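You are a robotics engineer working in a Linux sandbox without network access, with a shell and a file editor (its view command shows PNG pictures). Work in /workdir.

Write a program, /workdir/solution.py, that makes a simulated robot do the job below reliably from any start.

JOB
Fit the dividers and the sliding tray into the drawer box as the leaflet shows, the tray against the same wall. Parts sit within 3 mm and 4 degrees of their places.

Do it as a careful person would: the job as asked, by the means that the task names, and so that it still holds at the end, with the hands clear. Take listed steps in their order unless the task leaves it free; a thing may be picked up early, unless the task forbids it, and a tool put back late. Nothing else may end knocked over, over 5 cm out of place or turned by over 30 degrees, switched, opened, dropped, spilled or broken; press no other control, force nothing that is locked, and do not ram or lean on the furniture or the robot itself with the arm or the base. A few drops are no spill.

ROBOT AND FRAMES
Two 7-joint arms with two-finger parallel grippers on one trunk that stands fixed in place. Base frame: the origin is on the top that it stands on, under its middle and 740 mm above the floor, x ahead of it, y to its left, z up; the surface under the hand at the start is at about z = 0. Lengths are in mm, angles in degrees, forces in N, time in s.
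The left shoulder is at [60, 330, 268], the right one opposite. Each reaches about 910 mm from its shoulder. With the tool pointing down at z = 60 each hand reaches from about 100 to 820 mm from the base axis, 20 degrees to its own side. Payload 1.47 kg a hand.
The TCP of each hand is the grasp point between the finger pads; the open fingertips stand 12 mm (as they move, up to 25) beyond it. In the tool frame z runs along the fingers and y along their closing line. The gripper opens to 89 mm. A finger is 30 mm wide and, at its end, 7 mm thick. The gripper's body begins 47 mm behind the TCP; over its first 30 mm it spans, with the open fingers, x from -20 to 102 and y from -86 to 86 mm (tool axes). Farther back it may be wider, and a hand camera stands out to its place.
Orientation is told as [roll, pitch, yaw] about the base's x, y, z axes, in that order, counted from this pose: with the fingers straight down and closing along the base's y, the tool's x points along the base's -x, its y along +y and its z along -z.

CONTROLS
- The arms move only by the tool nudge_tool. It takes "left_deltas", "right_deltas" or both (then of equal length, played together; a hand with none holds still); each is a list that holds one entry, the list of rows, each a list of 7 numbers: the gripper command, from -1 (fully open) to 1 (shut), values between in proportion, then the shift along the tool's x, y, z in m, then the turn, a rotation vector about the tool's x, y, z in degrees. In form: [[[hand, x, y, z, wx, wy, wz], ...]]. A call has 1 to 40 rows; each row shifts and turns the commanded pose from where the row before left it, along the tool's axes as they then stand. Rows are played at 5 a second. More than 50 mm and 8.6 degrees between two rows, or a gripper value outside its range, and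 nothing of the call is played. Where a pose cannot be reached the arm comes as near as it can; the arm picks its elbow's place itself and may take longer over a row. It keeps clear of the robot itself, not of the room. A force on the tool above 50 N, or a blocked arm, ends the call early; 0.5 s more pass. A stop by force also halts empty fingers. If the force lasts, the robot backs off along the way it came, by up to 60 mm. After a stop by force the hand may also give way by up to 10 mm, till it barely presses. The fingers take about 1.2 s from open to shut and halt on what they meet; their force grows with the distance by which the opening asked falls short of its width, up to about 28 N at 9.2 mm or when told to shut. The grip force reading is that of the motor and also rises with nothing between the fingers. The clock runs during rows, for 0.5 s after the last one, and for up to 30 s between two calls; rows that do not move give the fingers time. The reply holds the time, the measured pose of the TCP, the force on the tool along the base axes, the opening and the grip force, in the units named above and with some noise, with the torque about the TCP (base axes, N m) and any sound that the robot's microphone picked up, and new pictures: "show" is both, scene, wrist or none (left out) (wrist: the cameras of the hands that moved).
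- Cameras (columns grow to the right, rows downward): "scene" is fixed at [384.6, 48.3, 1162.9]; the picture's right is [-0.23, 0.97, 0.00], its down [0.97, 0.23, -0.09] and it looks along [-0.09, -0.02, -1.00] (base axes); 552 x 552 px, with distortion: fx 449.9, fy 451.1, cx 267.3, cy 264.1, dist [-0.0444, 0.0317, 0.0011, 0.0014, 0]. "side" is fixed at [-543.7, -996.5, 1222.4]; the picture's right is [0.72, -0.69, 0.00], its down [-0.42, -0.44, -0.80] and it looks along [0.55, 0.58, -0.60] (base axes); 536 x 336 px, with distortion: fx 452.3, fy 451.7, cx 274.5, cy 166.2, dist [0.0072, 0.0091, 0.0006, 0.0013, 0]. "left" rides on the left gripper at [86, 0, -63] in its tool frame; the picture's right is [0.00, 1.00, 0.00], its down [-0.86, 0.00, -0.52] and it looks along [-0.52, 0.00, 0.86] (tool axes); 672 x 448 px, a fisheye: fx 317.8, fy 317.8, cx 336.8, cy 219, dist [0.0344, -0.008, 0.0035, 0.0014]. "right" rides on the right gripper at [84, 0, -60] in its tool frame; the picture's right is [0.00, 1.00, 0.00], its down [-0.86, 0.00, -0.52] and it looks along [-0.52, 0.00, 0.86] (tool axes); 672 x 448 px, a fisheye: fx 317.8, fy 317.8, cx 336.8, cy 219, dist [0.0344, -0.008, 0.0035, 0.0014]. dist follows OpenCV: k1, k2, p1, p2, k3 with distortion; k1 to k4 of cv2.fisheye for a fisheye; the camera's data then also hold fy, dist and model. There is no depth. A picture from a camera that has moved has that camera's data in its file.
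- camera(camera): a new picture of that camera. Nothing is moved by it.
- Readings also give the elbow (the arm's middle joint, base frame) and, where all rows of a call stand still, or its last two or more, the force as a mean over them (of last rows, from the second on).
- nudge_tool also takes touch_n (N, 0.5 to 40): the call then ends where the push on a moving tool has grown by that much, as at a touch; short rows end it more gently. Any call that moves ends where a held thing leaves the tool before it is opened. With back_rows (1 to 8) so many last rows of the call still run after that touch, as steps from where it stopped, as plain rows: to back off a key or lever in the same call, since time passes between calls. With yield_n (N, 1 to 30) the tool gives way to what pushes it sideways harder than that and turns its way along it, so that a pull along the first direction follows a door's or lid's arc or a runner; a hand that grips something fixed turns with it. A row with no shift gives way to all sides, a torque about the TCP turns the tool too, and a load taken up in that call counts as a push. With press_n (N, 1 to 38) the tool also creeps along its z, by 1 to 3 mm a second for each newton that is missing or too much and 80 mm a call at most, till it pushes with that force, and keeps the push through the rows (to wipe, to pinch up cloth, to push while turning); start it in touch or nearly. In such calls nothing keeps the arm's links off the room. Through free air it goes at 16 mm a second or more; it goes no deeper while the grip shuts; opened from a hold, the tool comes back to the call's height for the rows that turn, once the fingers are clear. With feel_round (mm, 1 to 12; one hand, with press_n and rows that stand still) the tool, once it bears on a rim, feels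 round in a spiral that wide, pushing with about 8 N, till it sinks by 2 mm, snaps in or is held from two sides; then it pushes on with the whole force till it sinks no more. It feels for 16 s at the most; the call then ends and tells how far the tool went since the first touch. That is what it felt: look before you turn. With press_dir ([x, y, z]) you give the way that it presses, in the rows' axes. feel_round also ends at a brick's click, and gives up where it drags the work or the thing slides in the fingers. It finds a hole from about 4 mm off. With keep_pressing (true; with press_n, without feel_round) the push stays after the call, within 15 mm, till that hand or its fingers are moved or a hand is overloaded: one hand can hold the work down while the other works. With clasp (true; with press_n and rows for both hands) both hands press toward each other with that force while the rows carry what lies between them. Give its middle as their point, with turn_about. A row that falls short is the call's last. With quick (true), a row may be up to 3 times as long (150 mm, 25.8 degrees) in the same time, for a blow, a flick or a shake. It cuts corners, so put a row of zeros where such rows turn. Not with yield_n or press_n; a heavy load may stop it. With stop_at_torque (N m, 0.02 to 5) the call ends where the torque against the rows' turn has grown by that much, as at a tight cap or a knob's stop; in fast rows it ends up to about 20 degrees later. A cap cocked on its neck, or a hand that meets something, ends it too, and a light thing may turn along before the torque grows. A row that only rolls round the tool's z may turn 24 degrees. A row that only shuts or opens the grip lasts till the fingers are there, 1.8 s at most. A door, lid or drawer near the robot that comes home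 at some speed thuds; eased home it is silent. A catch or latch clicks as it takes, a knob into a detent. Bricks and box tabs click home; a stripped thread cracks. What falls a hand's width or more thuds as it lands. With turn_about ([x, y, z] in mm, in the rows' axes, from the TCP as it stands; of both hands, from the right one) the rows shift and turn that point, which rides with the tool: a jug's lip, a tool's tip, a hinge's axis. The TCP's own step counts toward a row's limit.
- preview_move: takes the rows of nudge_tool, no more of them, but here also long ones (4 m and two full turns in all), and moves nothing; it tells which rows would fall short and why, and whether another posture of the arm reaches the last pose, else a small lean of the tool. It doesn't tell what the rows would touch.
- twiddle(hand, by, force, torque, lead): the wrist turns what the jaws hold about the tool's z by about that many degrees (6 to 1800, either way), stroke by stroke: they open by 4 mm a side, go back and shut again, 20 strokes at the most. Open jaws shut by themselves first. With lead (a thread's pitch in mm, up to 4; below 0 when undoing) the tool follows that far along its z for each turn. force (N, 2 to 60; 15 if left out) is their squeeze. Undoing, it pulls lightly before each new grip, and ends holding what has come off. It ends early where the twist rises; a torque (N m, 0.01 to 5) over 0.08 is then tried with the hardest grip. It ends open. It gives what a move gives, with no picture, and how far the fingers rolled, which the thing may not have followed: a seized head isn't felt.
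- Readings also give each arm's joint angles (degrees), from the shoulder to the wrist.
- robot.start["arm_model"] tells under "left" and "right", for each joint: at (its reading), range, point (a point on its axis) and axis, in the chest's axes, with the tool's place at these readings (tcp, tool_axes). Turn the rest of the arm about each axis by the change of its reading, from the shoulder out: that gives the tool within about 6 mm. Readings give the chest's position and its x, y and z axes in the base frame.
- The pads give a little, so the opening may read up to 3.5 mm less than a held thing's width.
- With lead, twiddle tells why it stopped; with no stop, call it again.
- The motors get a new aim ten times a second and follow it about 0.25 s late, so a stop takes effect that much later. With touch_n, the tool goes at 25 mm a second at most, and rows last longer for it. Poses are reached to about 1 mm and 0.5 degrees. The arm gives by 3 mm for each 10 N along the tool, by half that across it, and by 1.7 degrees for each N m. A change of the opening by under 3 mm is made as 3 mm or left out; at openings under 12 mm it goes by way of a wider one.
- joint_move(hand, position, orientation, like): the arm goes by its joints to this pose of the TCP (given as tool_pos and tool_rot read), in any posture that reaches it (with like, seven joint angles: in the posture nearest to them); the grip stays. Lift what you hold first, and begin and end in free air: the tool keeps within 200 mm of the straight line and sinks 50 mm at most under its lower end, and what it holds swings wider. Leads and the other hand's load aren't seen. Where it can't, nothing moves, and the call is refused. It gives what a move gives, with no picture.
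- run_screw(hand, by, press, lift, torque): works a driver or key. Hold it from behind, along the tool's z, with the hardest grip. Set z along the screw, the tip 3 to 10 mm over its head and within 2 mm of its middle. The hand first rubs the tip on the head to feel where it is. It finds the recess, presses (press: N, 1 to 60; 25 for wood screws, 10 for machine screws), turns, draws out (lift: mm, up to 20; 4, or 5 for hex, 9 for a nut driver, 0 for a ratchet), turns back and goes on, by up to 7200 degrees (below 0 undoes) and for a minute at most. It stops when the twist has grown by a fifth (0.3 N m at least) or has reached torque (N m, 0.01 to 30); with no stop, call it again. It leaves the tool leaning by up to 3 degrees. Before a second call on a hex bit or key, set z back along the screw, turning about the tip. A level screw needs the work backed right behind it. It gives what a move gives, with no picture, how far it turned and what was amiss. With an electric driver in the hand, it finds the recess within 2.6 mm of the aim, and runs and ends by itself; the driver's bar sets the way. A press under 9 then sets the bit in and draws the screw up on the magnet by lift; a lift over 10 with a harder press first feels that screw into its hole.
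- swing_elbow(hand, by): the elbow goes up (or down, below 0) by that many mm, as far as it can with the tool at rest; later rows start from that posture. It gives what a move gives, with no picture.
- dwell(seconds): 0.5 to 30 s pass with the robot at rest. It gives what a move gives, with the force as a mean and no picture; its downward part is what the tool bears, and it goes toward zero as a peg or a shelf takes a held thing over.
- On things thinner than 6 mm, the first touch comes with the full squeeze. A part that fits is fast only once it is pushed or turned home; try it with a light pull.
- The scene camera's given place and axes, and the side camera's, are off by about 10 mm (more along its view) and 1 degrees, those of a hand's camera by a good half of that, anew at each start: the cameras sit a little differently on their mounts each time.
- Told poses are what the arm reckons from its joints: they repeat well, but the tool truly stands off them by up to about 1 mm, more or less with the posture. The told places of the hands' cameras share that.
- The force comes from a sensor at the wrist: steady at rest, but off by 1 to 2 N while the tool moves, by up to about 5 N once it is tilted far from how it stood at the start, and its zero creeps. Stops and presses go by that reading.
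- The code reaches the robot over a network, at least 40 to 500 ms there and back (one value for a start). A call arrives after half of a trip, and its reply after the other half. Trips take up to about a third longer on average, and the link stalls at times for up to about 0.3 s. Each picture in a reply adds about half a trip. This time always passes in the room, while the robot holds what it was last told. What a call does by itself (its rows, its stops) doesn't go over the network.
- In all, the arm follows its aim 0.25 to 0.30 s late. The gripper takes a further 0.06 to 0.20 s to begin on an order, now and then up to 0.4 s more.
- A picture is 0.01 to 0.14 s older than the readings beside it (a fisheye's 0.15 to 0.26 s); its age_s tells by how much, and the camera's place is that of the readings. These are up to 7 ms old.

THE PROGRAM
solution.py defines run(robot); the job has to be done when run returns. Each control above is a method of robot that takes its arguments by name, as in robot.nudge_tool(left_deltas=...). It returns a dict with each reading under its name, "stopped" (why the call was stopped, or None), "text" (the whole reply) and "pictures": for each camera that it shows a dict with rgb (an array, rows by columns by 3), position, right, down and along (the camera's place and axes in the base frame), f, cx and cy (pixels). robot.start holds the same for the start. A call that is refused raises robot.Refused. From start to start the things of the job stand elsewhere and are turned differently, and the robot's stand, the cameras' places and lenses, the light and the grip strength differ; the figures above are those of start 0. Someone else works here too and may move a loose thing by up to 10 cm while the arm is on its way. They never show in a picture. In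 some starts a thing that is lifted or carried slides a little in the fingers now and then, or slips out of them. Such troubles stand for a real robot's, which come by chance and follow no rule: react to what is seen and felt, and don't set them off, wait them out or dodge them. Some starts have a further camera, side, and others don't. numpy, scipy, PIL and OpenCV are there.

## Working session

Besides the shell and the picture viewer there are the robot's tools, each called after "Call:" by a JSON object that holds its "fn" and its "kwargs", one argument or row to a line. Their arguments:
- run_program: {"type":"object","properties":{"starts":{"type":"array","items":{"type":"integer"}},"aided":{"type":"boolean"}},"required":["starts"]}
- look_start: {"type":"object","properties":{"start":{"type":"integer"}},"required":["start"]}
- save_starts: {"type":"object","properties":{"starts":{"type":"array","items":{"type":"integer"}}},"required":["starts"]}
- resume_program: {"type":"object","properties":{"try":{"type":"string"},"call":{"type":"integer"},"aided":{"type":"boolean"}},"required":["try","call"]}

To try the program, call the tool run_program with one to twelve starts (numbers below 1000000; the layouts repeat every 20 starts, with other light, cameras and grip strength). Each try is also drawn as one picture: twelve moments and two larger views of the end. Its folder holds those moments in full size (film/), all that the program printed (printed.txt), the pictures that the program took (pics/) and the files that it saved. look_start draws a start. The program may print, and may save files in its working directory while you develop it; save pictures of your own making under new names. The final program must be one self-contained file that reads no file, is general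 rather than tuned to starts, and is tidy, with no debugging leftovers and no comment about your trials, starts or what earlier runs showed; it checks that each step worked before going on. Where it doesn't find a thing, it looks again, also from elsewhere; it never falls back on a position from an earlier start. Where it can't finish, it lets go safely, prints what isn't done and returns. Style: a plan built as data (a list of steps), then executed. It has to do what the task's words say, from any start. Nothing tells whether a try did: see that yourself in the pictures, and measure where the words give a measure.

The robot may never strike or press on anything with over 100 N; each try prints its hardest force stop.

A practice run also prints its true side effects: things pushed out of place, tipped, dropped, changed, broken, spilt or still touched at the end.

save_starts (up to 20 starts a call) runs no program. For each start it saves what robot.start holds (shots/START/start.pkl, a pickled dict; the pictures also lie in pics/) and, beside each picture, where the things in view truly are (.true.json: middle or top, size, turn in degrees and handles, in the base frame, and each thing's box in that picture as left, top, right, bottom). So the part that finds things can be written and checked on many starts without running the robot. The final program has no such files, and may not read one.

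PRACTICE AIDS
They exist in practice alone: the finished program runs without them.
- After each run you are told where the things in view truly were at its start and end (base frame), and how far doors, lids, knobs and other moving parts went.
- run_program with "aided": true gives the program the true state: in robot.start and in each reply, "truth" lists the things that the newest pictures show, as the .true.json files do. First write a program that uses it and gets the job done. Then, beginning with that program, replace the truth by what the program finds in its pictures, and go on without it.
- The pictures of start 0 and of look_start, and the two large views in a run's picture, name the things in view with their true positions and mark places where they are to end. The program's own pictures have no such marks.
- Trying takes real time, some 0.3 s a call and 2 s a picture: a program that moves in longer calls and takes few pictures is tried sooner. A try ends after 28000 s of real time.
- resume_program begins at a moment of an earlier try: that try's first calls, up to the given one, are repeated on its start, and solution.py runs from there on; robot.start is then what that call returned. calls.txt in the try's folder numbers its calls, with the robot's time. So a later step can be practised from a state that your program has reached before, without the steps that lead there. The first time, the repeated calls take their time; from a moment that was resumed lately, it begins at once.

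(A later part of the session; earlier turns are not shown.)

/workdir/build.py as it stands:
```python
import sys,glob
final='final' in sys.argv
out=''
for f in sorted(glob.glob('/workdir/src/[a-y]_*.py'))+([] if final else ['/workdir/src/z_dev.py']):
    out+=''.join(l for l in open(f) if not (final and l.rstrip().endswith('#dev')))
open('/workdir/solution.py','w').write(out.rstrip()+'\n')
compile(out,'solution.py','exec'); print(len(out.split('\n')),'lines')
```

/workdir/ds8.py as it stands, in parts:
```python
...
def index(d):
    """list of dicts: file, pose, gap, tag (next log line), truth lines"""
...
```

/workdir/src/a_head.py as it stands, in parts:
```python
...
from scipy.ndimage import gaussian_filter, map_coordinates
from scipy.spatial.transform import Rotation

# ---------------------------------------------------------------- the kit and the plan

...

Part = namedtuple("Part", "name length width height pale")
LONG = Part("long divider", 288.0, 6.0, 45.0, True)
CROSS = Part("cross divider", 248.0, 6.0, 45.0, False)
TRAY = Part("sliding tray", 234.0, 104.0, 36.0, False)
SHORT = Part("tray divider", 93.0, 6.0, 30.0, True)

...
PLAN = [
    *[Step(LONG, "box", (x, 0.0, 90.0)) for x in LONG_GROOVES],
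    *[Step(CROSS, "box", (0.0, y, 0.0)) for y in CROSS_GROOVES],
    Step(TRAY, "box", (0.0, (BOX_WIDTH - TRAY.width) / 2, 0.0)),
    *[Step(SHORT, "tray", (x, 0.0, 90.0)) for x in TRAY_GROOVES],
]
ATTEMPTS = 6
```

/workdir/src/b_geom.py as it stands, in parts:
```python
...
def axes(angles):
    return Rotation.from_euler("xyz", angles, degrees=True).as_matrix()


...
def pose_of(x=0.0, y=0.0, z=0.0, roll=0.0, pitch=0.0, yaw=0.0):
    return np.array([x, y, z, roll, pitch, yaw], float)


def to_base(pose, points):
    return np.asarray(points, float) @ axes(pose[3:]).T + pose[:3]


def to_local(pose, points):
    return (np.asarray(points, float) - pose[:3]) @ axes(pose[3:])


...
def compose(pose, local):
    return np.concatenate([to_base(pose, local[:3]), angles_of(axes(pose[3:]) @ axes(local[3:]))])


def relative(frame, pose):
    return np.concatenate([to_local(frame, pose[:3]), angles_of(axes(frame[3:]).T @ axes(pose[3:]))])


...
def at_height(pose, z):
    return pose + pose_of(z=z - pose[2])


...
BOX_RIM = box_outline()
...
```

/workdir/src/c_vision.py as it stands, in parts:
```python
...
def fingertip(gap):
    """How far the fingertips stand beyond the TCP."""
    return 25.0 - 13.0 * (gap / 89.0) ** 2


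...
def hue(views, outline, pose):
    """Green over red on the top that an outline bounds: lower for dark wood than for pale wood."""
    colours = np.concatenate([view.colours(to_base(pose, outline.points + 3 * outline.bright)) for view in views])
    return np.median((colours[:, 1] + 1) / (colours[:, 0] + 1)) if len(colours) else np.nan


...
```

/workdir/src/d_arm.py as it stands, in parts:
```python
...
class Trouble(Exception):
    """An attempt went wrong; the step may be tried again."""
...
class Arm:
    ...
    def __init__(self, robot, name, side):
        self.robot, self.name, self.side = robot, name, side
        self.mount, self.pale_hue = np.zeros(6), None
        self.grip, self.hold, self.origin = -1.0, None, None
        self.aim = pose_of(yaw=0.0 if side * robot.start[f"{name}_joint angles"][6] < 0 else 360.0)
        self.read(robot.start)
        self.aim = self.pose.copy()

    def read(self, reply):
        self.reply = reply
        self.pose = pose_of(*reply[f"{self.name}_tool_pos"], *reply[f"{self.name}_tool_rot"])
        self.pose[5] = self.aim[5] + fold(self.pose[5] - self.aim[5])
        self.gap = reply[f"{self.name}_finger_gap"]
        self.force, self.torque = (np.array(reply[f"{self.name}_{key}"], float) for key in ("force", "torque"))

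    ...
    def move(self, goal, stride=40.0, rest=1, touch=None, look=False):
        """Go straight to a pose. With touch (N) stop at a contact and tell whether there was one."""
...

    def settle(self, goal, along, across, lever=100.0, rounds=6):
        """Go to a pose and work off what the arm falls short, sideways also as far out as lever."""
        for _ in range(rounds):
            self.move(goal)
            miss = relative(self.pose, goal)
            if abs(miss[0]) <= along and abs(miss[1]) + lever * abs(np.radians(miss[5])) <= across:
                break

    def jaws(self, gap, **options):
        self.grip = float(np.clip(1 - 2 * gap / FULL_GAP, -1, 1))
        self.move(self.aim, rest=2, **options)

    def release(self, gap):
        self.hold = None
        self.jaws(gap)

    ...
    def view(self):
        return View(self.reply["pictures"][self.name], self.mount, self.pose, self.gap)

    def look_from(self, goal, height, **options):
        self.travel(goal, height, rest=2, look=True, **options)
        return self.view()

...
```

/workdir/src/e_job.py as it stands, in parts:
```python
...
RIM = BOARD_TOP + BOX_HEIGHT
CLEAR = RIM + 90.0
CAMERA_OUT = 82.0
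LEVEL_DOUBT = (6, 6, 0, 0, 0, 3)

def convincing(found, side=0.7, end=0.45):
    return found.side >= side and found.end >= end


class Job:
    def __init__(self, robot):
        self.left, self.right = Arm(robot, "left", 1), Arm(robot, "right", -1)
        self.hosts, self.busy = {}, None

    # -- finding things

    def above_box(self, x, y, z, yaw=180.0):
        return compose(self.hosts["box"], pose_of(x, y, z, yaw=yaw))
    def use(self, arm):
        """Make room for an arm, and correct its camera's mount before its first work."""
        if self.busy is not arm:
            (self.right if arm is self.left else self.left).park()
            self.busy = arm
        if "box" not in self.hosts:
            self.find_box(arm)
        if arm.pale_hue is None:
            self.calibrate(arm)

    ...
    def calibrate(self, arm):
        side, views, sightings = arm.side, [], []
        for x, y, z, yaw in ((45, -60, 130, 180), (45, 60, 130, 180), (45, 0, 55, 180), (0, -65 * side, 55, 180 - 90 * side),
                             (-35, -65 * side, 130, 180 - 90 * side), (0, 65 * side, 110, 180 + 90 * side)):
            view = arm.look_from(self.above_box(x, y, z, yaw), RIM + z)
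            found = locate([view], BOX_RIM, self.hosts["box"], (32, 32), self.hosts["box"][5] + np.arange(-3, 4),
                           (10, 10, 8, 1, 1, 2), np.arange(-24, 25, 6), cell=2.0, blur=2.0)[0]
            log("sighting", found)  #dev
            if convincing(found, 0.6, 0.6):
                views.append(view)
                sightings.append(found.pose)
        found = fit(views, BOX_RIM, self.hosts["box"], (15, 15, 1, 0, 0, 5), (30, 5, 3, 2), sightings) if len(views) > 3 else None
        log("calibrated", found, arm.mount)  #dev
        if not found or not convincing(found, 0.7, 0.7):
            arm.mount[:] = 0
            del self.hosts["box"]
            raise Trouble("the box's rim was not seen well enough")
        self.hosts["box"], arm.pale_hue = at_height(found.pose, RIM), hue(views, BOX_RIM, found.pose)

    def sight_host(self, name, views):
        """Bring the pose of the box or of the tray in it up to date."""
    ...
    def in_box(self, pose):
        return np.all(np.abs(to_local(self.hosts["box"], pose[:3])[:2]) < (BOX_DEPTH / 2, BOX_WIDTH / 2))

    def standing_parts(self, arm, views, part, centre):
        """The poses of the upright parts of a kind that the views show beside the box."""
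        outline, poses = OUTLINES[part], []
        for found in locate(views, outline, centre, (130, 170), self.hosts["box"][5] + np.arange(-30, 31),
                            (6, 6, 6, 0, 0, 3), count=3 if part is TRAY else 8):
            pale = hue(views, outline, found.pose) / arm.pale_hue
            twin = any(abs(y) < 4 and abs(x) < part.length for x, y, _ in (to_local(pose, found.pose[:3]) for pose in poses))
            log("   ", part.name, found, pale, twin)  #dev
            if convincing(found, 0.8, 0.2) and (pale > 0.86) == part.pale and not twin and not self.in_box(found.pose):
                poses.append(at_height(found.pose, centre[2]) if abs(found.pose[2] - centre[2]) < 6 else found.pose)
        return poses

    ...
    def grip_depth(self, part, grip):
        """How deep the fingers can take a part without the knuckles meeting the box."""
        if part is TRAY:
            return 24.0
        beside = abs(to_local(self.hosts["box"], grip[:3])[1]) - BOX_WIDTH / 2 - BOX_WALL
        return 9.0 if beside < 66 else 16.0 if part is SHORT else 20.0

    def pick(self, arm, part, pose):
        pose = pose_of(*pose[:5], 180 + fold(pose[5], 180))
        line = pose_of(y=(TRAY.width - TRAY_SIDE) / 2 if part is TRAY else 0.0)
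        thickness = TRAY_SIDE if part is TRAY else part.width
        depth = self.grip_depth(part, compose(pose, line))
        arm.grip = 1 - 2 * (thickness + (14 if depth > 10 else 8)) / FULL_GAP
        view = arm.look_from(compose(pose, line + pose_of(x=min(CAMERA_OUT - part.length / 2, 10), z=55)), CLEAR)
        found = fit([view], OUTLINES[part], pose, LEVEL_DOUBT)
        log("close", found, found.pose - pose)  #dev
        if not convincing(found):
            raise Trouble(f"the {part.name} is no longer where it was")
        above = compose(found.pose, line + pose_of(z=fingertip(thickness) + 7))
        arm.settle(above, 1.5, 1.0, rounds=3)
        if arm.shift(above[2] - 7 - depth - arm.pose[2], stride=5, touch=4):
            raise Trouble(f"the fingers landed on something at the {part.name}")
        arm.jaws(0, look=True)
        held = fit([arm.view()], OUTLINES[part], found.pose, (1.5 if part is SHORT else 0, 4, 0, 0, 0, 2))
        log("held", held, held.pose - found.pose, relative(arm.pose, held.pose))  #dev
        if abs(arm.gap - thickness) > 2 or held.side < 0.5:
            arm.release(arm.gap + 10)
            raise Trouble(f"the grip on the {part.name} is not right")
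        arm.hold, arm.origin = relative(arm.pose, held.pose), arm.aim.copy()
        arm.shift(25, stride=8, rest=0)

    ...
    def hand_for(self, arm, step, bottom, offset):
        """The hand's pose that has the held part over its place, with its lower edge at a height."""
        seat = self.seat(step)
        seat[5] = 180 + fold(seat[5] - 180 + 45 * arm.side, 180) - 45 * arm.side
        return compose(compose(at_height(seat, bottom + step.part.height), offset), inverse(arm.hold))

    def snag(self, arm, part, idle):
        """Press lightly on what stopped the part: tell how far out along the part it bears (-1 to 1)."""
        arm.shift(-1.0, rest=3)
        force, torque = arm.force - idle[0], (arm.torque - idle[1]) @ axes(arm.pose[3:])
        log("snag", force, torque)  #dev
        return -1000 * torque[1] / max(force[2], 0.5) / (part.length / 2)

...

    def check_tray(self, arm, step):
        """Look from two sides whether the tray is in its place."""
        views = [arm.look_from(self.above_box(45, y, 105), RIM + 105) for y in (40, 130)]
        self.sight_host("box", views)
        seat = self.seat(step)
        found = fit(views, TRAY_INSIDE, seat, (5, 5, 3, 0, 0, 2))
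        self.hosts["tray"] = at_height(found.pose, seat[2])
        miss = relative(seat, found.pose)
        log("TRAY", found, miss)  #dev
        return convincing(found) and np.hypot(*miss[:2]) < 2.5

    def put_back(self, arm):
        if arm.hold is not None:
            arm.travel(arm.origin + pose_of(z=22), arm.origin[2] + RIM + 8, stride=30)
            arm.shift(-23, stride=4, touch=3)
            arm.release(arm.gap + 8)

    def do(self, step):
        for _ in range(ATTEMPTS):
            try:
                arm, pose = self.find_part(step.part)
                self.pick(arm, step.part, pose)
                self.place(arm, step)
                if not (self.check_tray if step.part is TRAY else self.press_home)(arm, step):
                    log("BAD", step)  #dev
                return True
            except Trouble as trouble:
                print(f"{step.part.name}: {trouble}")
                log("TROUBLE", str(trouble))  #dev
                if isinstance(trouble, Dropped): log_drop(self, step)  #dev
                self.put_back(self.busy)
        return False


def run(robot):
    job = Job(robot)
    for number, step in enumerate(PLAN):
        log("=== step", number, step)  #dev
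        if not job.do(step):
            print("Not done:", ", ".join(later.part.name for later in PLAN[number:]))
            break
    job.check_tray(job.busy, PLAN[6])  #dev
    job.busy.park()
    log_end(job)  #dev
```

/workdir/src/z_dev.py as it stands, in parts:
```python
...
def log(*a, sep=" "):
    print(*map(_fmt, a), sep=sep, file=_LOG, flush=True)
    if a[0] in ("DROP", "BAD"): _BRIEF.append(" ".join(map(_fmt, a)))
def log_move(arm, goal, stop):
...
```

View /workdir/tmp/a.png

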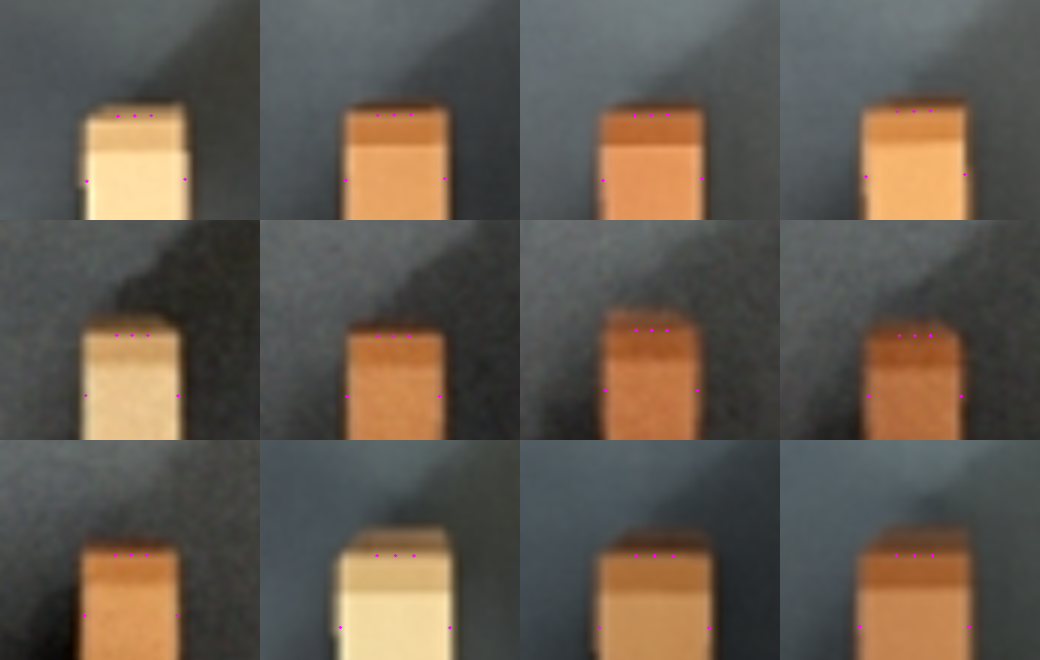

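```bash
cd /workdir && python3 - <<'EOF'
p='src/d_arm.py'; s=open(p).read()
a=s.index('    def settle('); b=s.index('    def jaws(')
s=s[:a]+'''    def settle(self, goal, along, across, lever=100.0, rounds=4):
        """Come down on a pose until it is met, sideways also as far out as lever. The joints stick
        in small steps, so each new approach starts from higher up."""
        for again in range(rounds):
            if again:
                self.shift(12, rest=0)
            self.move(goal)
            miss = relative(self.pose, goal)
            if abs(miss[0]) <= along and abs(miss[1]) + lever * abs(np.radians(miss[5])) <= across:
                break

'''+s[b:]
s=s.replace("self.mount, self.pale_hue = np.zeros(6), None","self.mount, self.eye, self.pale_hue = np.zeros(6), None, None")
open(p,'w').write(s)

p='src/e_job.py'; s=open(p).read()
s=s.replace("CAMERA_OUT = 82.0\n","")
s=s.replace('''class Job:''','''class Guess:
    """Where a pair of grooves may lie, from where they were seen: along the part, and across it at
    either end. Each offer that catches on a rim rules some places out."""

    def __init__(self, part):
        self.play = np.array([part.play, 5.0 if part is TRAY else 1.0])
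        draw = np.random.default_rng(0).standard_t(4, (1500, 3)) * (0.6, 0.6, 0.002 * part.length / 2)
        self.places, self.weights = draw @ [[1, 0, 0], [0, 1, 1], [0, 1, -1]], np.ones(len(draw))

    def free(self, offers, blur):
        """How likely each end is to pass its rim, per offer and place."""
        off = offers[..., None, :] - self.places
        return expit((self.play[0] - off[..., :1] * (1, -1)) / blur) * expit((self.play[1] - np.abs(off[..., 1:])) / blur)

    def caught(self, offer, bearing):
        free = self.free(offer, 0.12)
        self.weights *= 1.03 - (free[:, 0] if bearing > 0.5 else free[:, 1] if bearing < -0.5 else free.prod(1))

    def best(self):
        offers = np.vstack([np.zeros(3), self.places[:400]])
        return offers[(self.free(offers, 0.2).prod(-1) @ self.weights).argmax()]


class Job:''')
s=s.replace("        if arm.pale_hue is None:\n","        if arm.eye is None:\n")
s=s.replace('''        self.hosts["box"], arm.pale_hue = at_height(found.pose, RIM), hue(views, BOX_RIM, found.pose)
''','''        self.hosts["box"] = at_height(found.pose, RIM)
        arm.eye, arm.pale_hue = to_local(arm.pose, view.place()), hue(views, BOX_RIM, found.pose)
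''')
s=s.replace("(15, 15, 1, 0, 0, 5)","(15, 15, 0.3, 0, 0, 5)")
s=s.replace('''            if convincing(found, 0.8, 0.2) and (pale > 0.86) == part.pale and not twin and not self.in_box(found.pose):
                poses.append(at_height(found.pose, centre[2]) if abs(found.pose[2] - centre[2]) < 6 else found.pose)''',
'''            if convincing(found, 0.85, 0.2) and (part is TRAY or (pale > 0.86) == (part is not CROSS)) and not twin and not self.in_box(found.pose):
                poses.append(at_height(found.pose, centre[2]) if abs(found.pose[2] - centre[2]) < 4 else found.pose)''')
s=s.replace("return 9.0 if beside < 66 else 16.0 if part is SHORT else 20.0","return 13.0 if beside < 66 else 22.0")
s=s.replace("(14 if depth > 10 else 8)","(14 if depth > 15 else 8)")
s=s.replace('''line + pose_of(x=min(CAMERA_OUT - part.length / 2, 10), z=55)), CLEAR)''','''line + pose_of(8 - part.length / 2 - arm.eye[0], -arm.eye[1], 55)), CLEAR)''')
s=s.replace('''        if not convincing(found):
            raise Trouble(f"the {part.name} is no longer''','''        if not convincing(found, 0.7, 0.3):
            raise Trouble(f"the {part.name} is no longer''')
s=s.replace("arm.settle(above, 1.5, 1.0, rounds=3)","arm.settle(above, 1.5, 1.0, rounds=2)")
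a=s.index('    def snag('); b=s.index('    def check_tray(')
s=s[:a]+'''    def bearing(self, arm, part, idle):
        """Press lightly on what stopped the held part: tell where along it (-1 to 1) that bears."""
        arm.shift(-1.0, rest=3)
        force, torque = (np.array([arm.force, arm.torque]) - idle) @ axes(arm.pose[3:])
        log("bearing", force, torque)  #dev
        lever = ((arm.hold[2] - part.height) * force[0] - 1000 * torque[1]) / max(force[2], 0.5)
        return (lever - arm.hold[0]) / (part.length / 2) if force[2] > 0.5 else 0.0

    def enter(self, arm, step, offset):
        """Let the held part down past the rim; where it catches, lift it and offer it anew."""
        part, rim, guess = step.part, self.hosts[step.host][2], Guess(step.part)
        ends = np.array([[part.length / 2, 0, -part.height], [-part.length / 2, 0, -part.height]])
        hover = rim + 14
        for _ in range(OFFERS):
            along, first, second = guess.best()
            shift = pose_of(along, (first + second) / 2, yaw=np.degrees((first - second) / part.length))
            goal = self.hand_for(arm, step, hover, offset + shift)
            arm.settle(goal, part.play / 2, 0.6, part.length / 2)
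            idle = np.array([arm.force, arm.torque])
            log("offer", shift, relative(goal, arm.pose))  #dev
            if not arm.shift(rim - 10 - hover, stride=4, rest=0, touch=2.2):
                return
            seat = compose(self.hand_for(arm, step, rim, offset), arm.hold)
            off = to_local(seat, to_base(compose(arm.pose, arm.hold), ends)) - ends
            bearing = self.bearing(arm, part, idle)
            guess.caught(np.array([off[0, 0], *off[:, 1]]), bearing)
            log("SNAG", part.name, step.place, off[0, 0], off[:, 1], bearing, off[:, 2].mean())  #dev
            hover = rim + max(off[:, 2].mean(), 0) + 4
            arm.move(at_height(arm.aim, goal[2] + 16), rest=0)
        raise Trouble(f"the {part.name} would not go in")

    def sink(self, arm, step):
        """Lower the held part till it stands; each stop at a rub lets the hand ease off sideways."""
        home = self.seat(step)[2] - arm.hold[2]
        for _ in range(8):
            before = arm.pose[2]
            arm.move(at_height(arm.aim, home - 3), stride=4, touch=4)
            log("sunk", arm.pose[2] - home)  #dev
            if arm.pose[2] < home + 1.5 or arm.pose[2] > before - 1:
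                break
        if arm.pose[2] > home + 19:
            raise Trouble(f"the {step.part.name} does not go down")

    def place(self, arm, step):
        part = step.part
        offset = pose_of(y=5.0 if part is TRAY else 0.0)
        over_wall = self.hand_for(arm, step, RIM + 20, offset + pose_of(min(18 - part.length / 2 - arm.eye[0], 0)))
        self.sight_host(step.host, [arm.look_from(over_wall, over_wall[2], stride=30)])
        self.enter(arm, step, offset)
        self.sink(arm, step)
        if part is TRAY:
            arm.shift(1.5, rest=0)
            if not arm.move(compose(arm.aim, pose_of(y=-10)), stride=1, touch=3):
                raise Trouble("the tray did not meet the wall")
            arm.shift(-4, stride=1, touch=3)
        arm.release(20 if part is TRAY else 14)

    def press_home(self, arm, step):
        """Press on a divider's top with the shut fingers, and feel that it is there and down."""
        home = self.seat(step)[2] + fingertip(0)
        arm.move(at_height(arm.aim, max(arm.aim[2] + 28, home + 8)), rest=0)
        arm.jaws(0)
        if arm.gap > 2.5:
            arm.release(14)
            return False
        touched = arm.move(at_height(arm.aim, home - 6), stride=4, touch=7)
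        log("pressed", arm.pose[2] - home, touched)  #dev
        return touched and abs(arm.pose[2] - home) < 2.5

'''+s[b:]
s=s.replace("arm.origin[2] + RIM + 8","arm.origin[2] + RIM + 12")
s=s.replace('''                    log("BAD", step)  #dev''','''                    log("BAD", step.part.name, step.place)  #dev
                    return False''')
s=s.replace('''    job.check_tray(job.busy, PLAN[6])  #dev''','''    if "tray" in job.hosts: job.check_tray(job.busy, PLAN[6])  #dev''')
open(p,'w').write(s)

p='src/a_head.py'; s=open(p).read()
s=s.replace('''Part = namedtuple("Part", "name length width height pale")
LONG = Part("long divider", 288.0, 6.0, 45.0, True)
CROSS = Part("cross divider", 248.0, 6.0, 45.0, False)
TRAY = Part("sliding tray", 234.0, 104.0, 36.0, False)
SHORT = Part("tray divider", 93.0, 6.0, 30.0, True)''','''Part = namedtuple("Part", "name length width height play")
LONG = Part("long divider", 288.0, 6.0, 45.0, 1.0)
CROSS = Part("cross divider", 248.0, 6.0, 45.0, 1.0)
TRAY = Part("sliding tray", 234.0, 104.0, 36.0, 2.0)
SHORT = Part("tray divider", 93.0, 6.0, 30.0, 0.6)''')
s=s.replace("ATTEMPTS = 6","ATTEMPTS, OFFERS = 6, 10")
s=s.replace("from scipy.spatial.transform import Rotation\n","from scipy.spatial.transform import Rotation\nfrom scipy.special import expit\n")
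open(p,'w').write(s)
p='src/z_dev.py'; s=open(p).read()
s=s.replace('if a[0] in ("DROP", "BAD")','if a[0] in ("BAD",)')
open(p,'w').write(s)
EOF
cat > summ.py <<'EOF'
import sys,re,glob
for d in sorted(glob.glob(f'runs/{sys.argv[1]}_start*')):
    out=d.split('start')[1]+' '
    for l in open(d+'/log.txt'):
        w=l.split()
        if l.startswith('=== step'): out+=f' |{w[2]}:'
        elif l.startswith('SNAG'): out+='S'
        elif l.startswith('sunk'): out+='v%.0f'%float(w[1])
        elif l.startswith('pressed'): out+=' p%.0f'%float(w[1])
        elif l.startswith('TROUBLE'): out+=' T(%s)'%' '.join(w[-3:])
        elif l.startswith('TRAY'): out+=' tray'+' '.join(re.findall(r'\[(.*?)\]',l)[1].split()[:3])
    print(out)
EOF
python3 build.py
```

```text
749 lines
```

Call:
{"fn": "run_program", "kwargs": {
  "starts": [101,105,107,109,110,111],
  "aided": true
}}

```text
start 101: the program ran to its end; ended at 317 s after 166 calls; force stops 1, the hardest at 50 N; side effects: none; picture: runs/011_start101/film.png
truly, at the start (base frame, mm): long divider middle [371.0, 293.0, 35.0], turned 0.0 degrees; long divider middle [371.0, 401.0, 35.0], turned 0.0 degrees; cross divider middle [371.0, 221.0, 35.0], turned 0.0 degrees; cross divider middle [371.0, 257.0, 35.0], turned 0.0 degrees; cross divider middle [371.0, 329.0, 35.0], turned 0.0 degrees; cross divider middle [371.0, 365.0, 35.0], turned 0.0 degrees; sliding tray middle [371.0, -221.0, 30.0], turned -90.0 degrees; tray divider middle [301.0, -314.0, 27.0], turned 0.0 degrees; tray divider middle [441.0, -314.0, 27.0], turned 0.0 degrees; tray divider middle [371.0, -354.0, 27.0], turned 0.0 degrees; drawer box middle [371.0, 24.0, 62.0], turned -90.0 degrees; drawer kit board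 middle [371.0, 24.0, 13.0], turned -90.0 degrees; carton leaflet middle [676.0, 195.0, 133.0], turned 90.0 degrees; drawer leaflet middle [654.0, -298.0, 133.0], turned -91.0 degrees
truly, at the end (base frame, mm): long divider middle [341.0, 24.0, 43.0], turned -90.0 degrees; long divider middle [421.0, 24.0, 43.0], turned -90.0 degrees; cross divider middle [371.0, 221.0, 35.0], turned 0.0 degrees; cross divider middle [371.0, 257.0, 35.0], turned 0.0 degrees; cross divider middle [371.0, 329.0, 35.0], turned 0.0 degrees; cross divider middle [371.0, 365.0, 35.0], turned 0.0 degrees; sliding tray middle [371.0, -221.0, 30.0], turned -90.0 degrees; tray divider middle [301.0, -314.0, 27.0], turned 0.0 degrees; tray divider middle [441.0, -314.0, 27.0], turned 0.0 degrees; tray divider middle [371.0, -354.0, 27.0], turned 0.0 degrees; drawer leaflet middle [654.0, -298.0, 133.0], turned -91.0 degrees
cross divider: the fingers landed on something at the cross divider
cross divider: the fingers landed on something at the cross divider
cross divider: the cross divider does not go down
cross divider: the left hand was stopped
cross divider: the fingers landed on something at the cross divider
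cross divider: the fingers landed on something at the cross divider
Not done: cross divider, cross divider, cross divider, cross divider, sliding tray, tray divider, tray divider, tray divider

clock 317.1

start 105: the program ran to its end; ended at 1021 s after 629 calls; force stops 0; side effects: none; picture: runs/011_start105/film.png
truly, at the start (base frame, mm): long divider middle [371.0, 343.0, 35.0], turned 0.0 degrees; long divider middle [371.0, 451.0, 35.0], turned 0.0 degrees; cross divider middle [371.0, 271.0, 35.0], turned 0.0 degrees; cross divider middle [371.0, 307.0, 35.0], turned 0.0 degrees; cross divider middle [371.0, 379.0, 35.0], turned 0.0 degrees; cross divider middle [371.0, 415.0, 35.0], turned 0.0 degrees; sliding tray middle [371.0, -171.0, 30.0], turned -90.0 degrees; tray divider middle [301.0, -264.0, 27.0], turned 0.0 degrees; tray divider middle [441.0, -264.0, 27.0], turned 0.0 degrees; tray divider middle [371.0, -304.0, 27.0], turned 0.0 degrees; drawer box middle [371.0, 74.0, 62.0], turned -90.0 degrees; drawer kit board middle [371.0, 74.0, 13.0], turned -90.0 degrees; drawer leaflet middle [644.0, -264.0, 133.0], turned -89.0 degrees
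truly, at the end (base frame, mm): long divider middle [341.0, 74.0, 43.0], turned -90.0 degrees; long divider middle [421.0, 74.0, 43.0], turned -90.0 degrees; cross divider middle [381.0, -10.0, 43.0], turned 0.0 degrees; cross divider middle [381.0, 46.0, 43.0], turned 0.0 degrees; cross divider middle [381.0, 102.0, 43.0], turned 0.0 degrees; cross divider middle [381.0, 158.0, 43.0], turned 0.0 degrees; sliding tray middle [384.0, 159.0, 83.0], turned -90.0 degrees; tray divider middle [326.0, 159.0, 85.0], turned 91.0 degrees; tray divider middle [384.0, 160.0, 85.0], turned 90.0 degrees; tray divider middle [442.0, 160.0, 85.0], turned 90.0 degrees; drawer leaflet middle [644.0, -264.0, 133.0], turned -89.0 degrees
long divider: the long divider would not go in
long divider: the long divider would not go in
cross divider: the fingers landed on something at the cross divider
cross divider: the fingers landed on something at the cross divider
cross divider: the cross divider does not go down
sliding tray: the fingers landed on something at the sliding tray
tray divider: the tray divider would not go in
tray divider: the tray divider would not go in

clock 1021.0

start 107: the program ran to its end; ended at 228 s after 131 calls; force stops 0; side effects: none; picture: runs/011_start107/film.png
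truly, at the start (base frame, mm): long divider middle [371.0, 343.0, 35.0], turned 0.0 degrees; long divider middle [371.0, 451.0, 35.0], turned 0.0 degrees; cross divider middle [371.0, 271.0, 35.0], turned 0.0 degrees; cross divider middle [371.0, 307.0, 35.0], turned 0.0 degrees; cross divider middle [371.0, 379.0, 35.0], turned 0.0 degrees; cross divider middle [371.0, 415.0, 35.0], turned 0.0 degrees; sliding tray middle [371.0, -171.0, 30.0], turned -90.0 degrees; tray divider middle [301.0, -264.0, 27.0], turned 0.0 degrees; tray divider middle [441.0, -264.0, 27.0], turned 0.0 degrees; tray divider middle [371.0, -304.0, 27.0], turned 0.0 degrees; drawer box middle [371.0, 74.0, 62.0], turned -90.0 degrees; drawer kit board middle [371.0, 74.0, 13.0], turned -90.0 degrees; drawer leaflet middle [648.0, -271.0, 133.0], turned -90.0 degrees; carton leaflet middle [676.0, 245.0, 133.0], turned 90.0 degrees
truly, at the end (base frame, mm): long divider middle [341.0, 74.0, 43.0], turned -90.0 degrees; long divider middle [421.0, 74.0, 43.0], turned -90.0 degrees; cross divider middle [371.0, 271.0, 35.0], turned 0.0 degrees; cross divider middle [371.0, 307.0, 35.0], turned 0.0 degrees; cross divider middle [371.0, 379.0, 35.0], turned 0.0 degrees; cross divider middle [371.0, 415.0, 35.0], turned 0.0 degrees; sliding tray middle [371.0, -171.0, 30.0], turned -90.0 degrees; tray divider middle [301.0, -264.0, 27.0], turned 0.0 degrees; tray divider middle [441.0, -264.0, 27.0], turned 0.0 degrees; tray divider middle [371.0, -304.0, 27.0], turned 0.0 degrees; drawer leaflet middle [648.0, -271.0, 133.0], turned -90.0 degrees
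cross divider: the fingers landed on something at the cross divider
cross divider: the fingers landed on something at the cross divider
cross divider: the fingers landed on something at the cross divider
cross divider: the fingers landed on something at the cross divider
cross divider: the fingers landed on something at the cross divider
cross divider: the fingers landed on something at the cross divider
Not done: cross divider, cross divider, cross divider, cross divider, sliding tray, tray divider, tray divider, tray divider

clock 227.6

start 109: the program ran to its end; ended at 1050 s after 667 calls; force stops 0; side effects: none; picture: runs/011_start109/film.png
truly, at the start (base frame, mm): long divider middle [371.0, 293.0, 35.0], turned 0.0 degrees; long divider middle [371.0, 401.0, 35.0], turned 0.0 degrees; cross divider middle [371.0, 221.0, 35.0], turned 0.0 degrees; cross divider middle [371.0, 257.0, 35.0], turned 0.0 degrees; cross divider middle [371.0, 329.0, 35.0], turned 0.0 degrees; cross divider middle [371.0, 365.0, 35.0], turned 0.0 degrees; sliding tray middle [371.0, -221.0, 30.0], turned -90.0 degrees; tray divider middle [301.0, -314.0, 27.0], turned 0.0 degrees; tray divider middle [441.0, -314.0, 27.0], turned 0.0 degrees; tray divider middle [371.0, -354.0, 27.0], turned 0.0 degrees; drawer box middle [371.0, 24.0, 62.0], turned -90.0 degrees; drawer kit board middle [371.0, 24.0, 13.0], turned -90.0 degrees; drawer leaflet middle [652.0, -306.0, 133.0], turned -91.0 degrees; carton leaflet middle [676.0, 195.0, 133.0], turned 90.0 degrees
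truly, at the end (base frame, mm): long divider middle [341.0, 24.0, 43.0], turned -90.0 degrees; long divider middle [421.0, 24.0, 43.0], turned -90.0 degrees; cross divider middle [381.0, -60.0, 43.0], turned 0.0 degrees; cross divider middle [381.0, -4.0, 43.0], turned 0.0 degrees; cross divider middle [381.0, 52.0, 43.0], turned 0.0 degrees; cross divider middle [381.0, 108.0, 43.0], turned 0.0 degrees; sliding tray middle [379.0, 104.0, 83.0], turned -90.0 degrees; tray divider middle [321.0, 104.0, 85.0], turned 90.0 degrees; tray divider middle [379.0, 104.0, 85.0], turned 90.0 degrees; tray divider middle [437.0, 104.0, 85.0], turned 90.0 degrees; drawer leaflet middle [652.0, -306.0, 133.0], turned -91.0 degrees
long divider: the long divider would not go in
long divider: the long divider would not go in
tray divider: the tray divider would not go in
tray divider: the tray divider would not go in

clock 1050.2

start 110: the program ran to its end; ended at 844 s after 504 calls; force stops 0; side effects: none; picture: runs/011_start110/film.png
truly, at the start (base frame, mm): long divider middle [371.0, 243.0, 35.0], turned 0.0 degrees; long divider middle [371.0, 351.0, 35.0], turned 0.0 degrees; cross divider middle [371.0, 171.0, 35.0], turned 0.0 degrees; cross divider middle [371.0, 207.0, 35.0], turned 0.0 degrees; cross divider middle [371.0, 279.0, 35.0], turned 0.0 degrees; cross divider middle [371.0, 315.0, 35.0], turned 0.0 degrees; sliding tray middle [371.0, -271.0, 30.0], turned -90.0 degrees; tray divider middle [301.0, -364.0, 27.0], turned 0.0 degrees; tray divider middle [441.0, -364.0, 27.0], turned 0.0 degrees; tray divider middle [371.0, -404.0, 27.0], turned 0.0 degrees; drawer box middle [371.0, -26.0, 62.0], turned -90.0 degrees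; carton leaflet middle [676.0, 145.0, 133.0], turned 90.0 degrees; drawer kit board middle [371.0, -26.0, 13.0], turned -90.0 degrees
truly, at the end (base frame, mm): long divider middle [341.0, -26.0, 43.0], turned -90.0 degrees; long divider middle [421.0, -26.0, 43.0], turned -90.0 degrees; cross divider middle [381.0, -110.0, 43.0], turned 0.0 degrees; cross divider middle [381.0, -54.0, 43.0], turned 0.0 degrees; cross divider middle [381.0, 2.0, 43.0], turned 0.0 degrees; cross divider middle [381.0, 58.0, 43.0], turned 0.0 degrees; sliding tray middle [383.0, 59.0, 83.0], turned -89.0 degrees; tray divider middle [383.0, 58.0, 85.0], turned 91.0 degrees; tray divider middle [325.0, 58.0, 85.0], turned 91.0 degrees; tray divider middle [441.0, 59.0, 85.0], turned 91.0 degrees; drawer leaflet middle [659.0, -362.0, 133.0], turned -89.0 degrees
cross divider: the fingers landed on something at the cross divider
cross divider: the fingers landed on something at the cross divider
cross divider: the fingers landed on something at the cross divider
sliding tray: the box is not where it was
sliding tray: the box is not where it was
sliding tray: the sliding tray is no longer where it was

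clock 844.3

start 111: the program ran to its end; ended at 258 s after 160 calls; force stops 0; side effects: none; picture: runs/011_start111/film.png
truly, at the start (base frame, mm): long divider middle [371.0, 293.0, 35.0], turned 0.0 degrees; long divider middle [371.0, 401.0, 35.0], turned 0.0 degrees; cross divider middle [371.0, 221.0, 35.0], turned 0.0 degrees; cross divider middle [371.0, 257.0, 35.0], turned 0.0 degrees; cross divider middle [371.0, 329.0, 35.0], turned 0.0 degrees; cross divider middle [371.0, 365.0, 35.0], turned 0.0 degrees; sliding tray middle [371.0, -221.0, 30.0], turned -90.0 degrees; tray divider middle [301.0, -314.0, 27.0], turned 0.0 degrees; tray divider middle [441.0, -314.0, 27.0], turned 0.0 degrees; tray divider middle [371.0, -354.0, 27.0], turned 0.0 degrees; drawer box middle [371.0, 24.0, 62.0], turned -90.0 degrees; drawer kit board middle [371.0, 24.0, 13.0], turned -90.0 degrees; carton leaflet middle [676.0, 195.0, 133.0], turned 90.0 degrees
truly, at the end (base frame, mm): long divider middle [341.0, 25.0, 43.0], turned -90.0 degrees; long divider middle [421.0, 23.0, 43.0], turned -90.0 degrees; cross divider middle [371.0, 221.0, 35.0], turned 0.0 degrees; cross divider middle [371.0, 257.0, 35.0], turned 0.0 degrees; cross divider middle [371.0, 329.0, 35.0], turned 0.0 degrees; cross divider middle [371.0, 365.0, 35.0], turned 0.0 degrees; sliding tray middle [371.0, -221.0, 30.0], turned -90.0 degrees; tray divider middle [301.0, -314.0, 27.0], turned 0.0 degrees; tray divider middle [441.0, -314.0, 27.0], turned 0.0 degrees; tray divider middle [371.0, -354.0, 27.0], turned 0.0 degrees; drawer leaflet middle [652.0, -325.0, 133.0], turned -92.0 degrees
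cross divider: the fingers landed on something at the cross divider
cross divider: the fingers landed on something at the cross divider
cross divider: the fingers landed on something at the cross divider
cross divider: the fingers landed on something at the cross divider
cross divider: the fingers landed on something at the cross divider
cross divider: the fingers landed on something at the cross divider
Not done: cross divider, cross divider, cross divider, cross divider, sliding tray, tray divider, tray divider, tray divider

clock 258.5
```

```bash
cd /workdir && python3 summ.py 011 | cut -c1-520; grep -B1 "TROUBLE the fingers" runs/011_start1{07,11,05}/log.txt | grep "  \. " | cut -c24-175 | sed -n '1p;2p;7p;8p;13,16p'; awk '/=== step 0/,/TROUBLE/' runs/011_start109/log.txt | grep -E "SNAG|bearing|offer|held|host" | cut -c1-130 | head -40
```

```text
101  |0:Sv-0 p-1 |1:SSSSSSv-0 p-0 |2: T(the cross divider) T(the cross divider)v42v21v21 T(not go down) T(hand was stopped) T(the cross divider) T(the cross divider)
105  |0:v-0 p-1 |1:SSSSSSSSSS T(not go in)SSSSSSSSSS T(not go in)SSv0 p-1 |2: T(the cross divider) T(the cross divider)v-0 p-1 |3:v-0 p-1 |4:v0 p-1 |5:v21v21 T(not go down)v0 p-1 |6: T(the sliding tray)v0 tray0.58 -0.41 0.3 |7:Sv0 p-1 |8:Sv-0 p-1 |9:SSSSSSSSSS T(not go in)SSSSSSSSSS T(not go in)SSSSSSv-0 p-1 tray2.86 -3.02 0.64
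107  |0:Sv0 p-1 |1:SSSSSSv-0 p-1 |2: T(the cross divider) T(the cross divider) T(the cross divider) T(the cross divider) T(the cross divider) T(the cross divider)
109  |0:SSSSSSSSSS T(not go in)v-0 p-1 |1:SSSSSSSSSS T(not go in)SSSSv-0 p-1 |2:SSSSSv20v19v-0 p-1 |3:Sv20v0 p-1 |4:Sv0 p-1 |5:v0 p-1 |6:v1 tray0.4 -0.46 0.74 |7:SSSSSSSSSS T(not go in)Sv0 p-1 |8:SSSSSSSSSS T(not go in)SSSSv0 p-1 |9:SSSv0 p-1 tray-1.92 2.97 0.74
110  |0:SSSSSSSv0 p-1 |1:SSSSSSSv0 p-1 |2: T(the cross divider) T(the cross divider) T(the cross divider)v21v20v-0 p-1 |3:v20v-0 p-1 |4:SSSSSSSSv0 p-1 |5:Sv-0 p-1 |6: T(where it was) T(where it was) T(where it was)v0 tray1.31 -0.15 0.21 |7:SSSSv0 p-0 |8:Sv-0 p-0 |9:SSSSSv-0 p-0 tray1.91 -3.58 0.22
111  |0:SSSSSSSv-0 p-1 |1:SSSv4v4 p-1 |2: T(the cross divider) T(the cross divider) T(the cross divider) T(the cross divider) T(the cross divider) T(the cross divider)
xt-  . l [371.48 270.47  68.91   0.1    0.   179.79] err [ 0.42 -0.17  1.39  0.3   0.   -0.19] f [-0.6  0.7  0.9] [-0.06 -0.06 -0.01] gap 14.00 t 162.50
xt-  . l [371.33 270.47  68.81   0.    -0.05 179.97] err [ 0.77 -0.17  1.69  0.1  -0.05  0.03] f [-0.4  0.5  0.4] [-0.06 -0.03  0.  ] gap 14.00 t 174.90
xt-  . l [370.14 221.43  69.01   0.05  -0.05 180.  ] err [ 1.06 -0.63  1.09  0.15 -0.05  0.  ] f [0.1 0.2 0.8] [-0.01  0.05 -0.02] gap 14.00 t 191.00  s
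xt-  . l [370.21 220.72  68.96  -0.2    0.   179.98] err [ 0.09 -0.52  1.94 -0.1   0.1   0.02] f [ 0.7 -0.4  0.2] [0.06 0.09 0.  ] gap 14.00 t 203.10  s
xt-  . l [371.68 271.05  68.86  -0.1    0.1  180.14] err [ 0.32 -0.15  1.64  0.    0.    0.06] f [0.1 0.7 0.3] [-0.08  0.04 -0.01] gap 14.10 t 374.40  s
xt-  . l [371.65 270.71  68.91  -0.05   0.   180.04] err [ 0.85 -0.41  1.49  0.05  0.    0.06] f [0.  0.6 0. ] [-0.07  0.   -0.01] gap 14.10 t 390.90  s
xt-  . r [ 370.67 -218.23   48.89    0.1     0.    179.76] err [ 0.53  0.43 24.31  0.   -0.1  -0.06] f [-0.4  0.6  0. ] [-0.08 -0.01 -0.03] gap 22.80 t 
=== step 0 Step(part=Part(name='long divider', length=288.0, width=6.0, height=45.0, play=1.0), host='box', place=(-40.0, 0.0, 90.
held [369.37 292.72  57.     0.     0.   180.17] 1.00 0.00 [ 0.   -0.44  0.    0.    0.    0.05] [-0.25  0.08 -3.9  -0.   -0.2   0
TRUE held long divider [ -1.47   0.3  -25.71] hold [-0.25  0.08 -3.9  -0.   -0.2   0.07] -90.00 0
TRUE host sliding tray [371.0, -221.0, 30.0] -90.00
TRUE host drawer box [371.0, 24.0, 62.0] -90.00
host box [380.17  24.47 103.97   0.     0.     0.21] 0.92 0.98 [ 0.27  0.52 -0.03  0.    0.    0.07]
offer [0. 0. 0. 0. 0. 0.] [ 0.01  0.05  0.1   0.    0.1  -0.14]
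bearing [-0.2 -0.2 -0.2] [ 0.03 -0.03 -0.01]
SNAG long divider (-40.0, 0.0, 90.0) -0.68 [-1.2  -0.49] 0.00 -2.70
offer [0.06 0.26 0.   0.   0.   0.03] [-0.15 -0.21  0.6   0.1   0.    0.13]
bearing [ 0.1 -0.5  0.2] [-0.03  0.01 -0.07]
SNAG long divider (-40.0, 0.0, 90.0) 0.09 [-0.01 -0.31] 0.00 -1.00
offer [-0.2   0.56  0.    0.    0.   -0.03] [-0.09 -0.51 -0.2   0.1   0.    0.19]
bearing [ 0.2 -0.7  0.1] [-0.03 -0.02 -0.1 ]
SNAG long divider (-40.0, 0.0, 90.0) -1.11 [-0.11 -0.41] 0.00 -1.30
offer [ 0.23  0.7   0.    0.    0.   -0.06] [ 0.28 -0.25  0.2  -0.    0.    0.12]
bearing [ 0.3  -2.71  0.78] [-0.1  -0.02 -0.06]
SNAG long divider (-40.0, 0.0, 90.0) 0.41 [-0.45  0.24] 0.05 -5.10
offer [ 0.2   0.86  0.    0.    0.   -0.01] [-0.48  0.3  -0.    0.3   0.1  -0.03]
bearing [-0.2 -0.3  0.7] [-0.08 -0.16 -0.08]
SNAG long divider (-40.0, 0.0, 90.0) -0.17 [1.05 1.76] 1.69 0.50
offer [ 0.32 -1.34  0.    0.    0.    0.04] [-0.41  0.19 -0.1   0.   -0.2  -0.08]
bearing [-0.3  0.2  0.1] [-0.01 -0.05 -0.01]
SNAG long divider (-40.0, 0.0, 90.0) -0.12 [-0.95 -0.75] 0.00 -1.60
offer [ 0.46 -1.52  0.    0.    0.   -0.01] [-0.46 -0.03  0.4   0.1   0.1  -0.13]
bearing [-0.4  0.5  0.5] [ 0.02 -0.04  0.04]
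SNAG long divider (-40.0, 0.0, 90.0) -0.09 [-1.36 -1.16] 0.00 -0.50
offer [-1.11  0.56  0.    0.    0.    0.01] [-0.48  0.1   0.2  -0.3  -0.2  -0.05]
bearing [ 0.1 -0.  -0. ] [-0.02  0.03 -0.03]
SNAG long divider (-40.0, 0.0, 90.0) -1.52 [-0.45  0.25] 0.00 -1.70
offer [ 1.52 -0.81  0.    0.    0.    0.03] [ 0.19 -0.04 -0.3   0.2   0.   -0.17]
bearing [ 0.4 -0.4  0.4] [ 0.06  0.06 -0.02]
SNAG long divider (-40.0, 0.0, 90.0) 0.62 [-1.13 -0.43] 0.00 -3.40
offer [-1.08  0.88  0.    0.    0.   -0.11] [ 0.29 -0.23 -0.4   0.2   0.    0.07]
bearing [-1.  -0.6  1.3] [-0.03 -0.05 -0.08]
SNAG long divider (-40.0, 0.0, 90.0) -0.79 [0.39 1.09] 0.53 0.20
```

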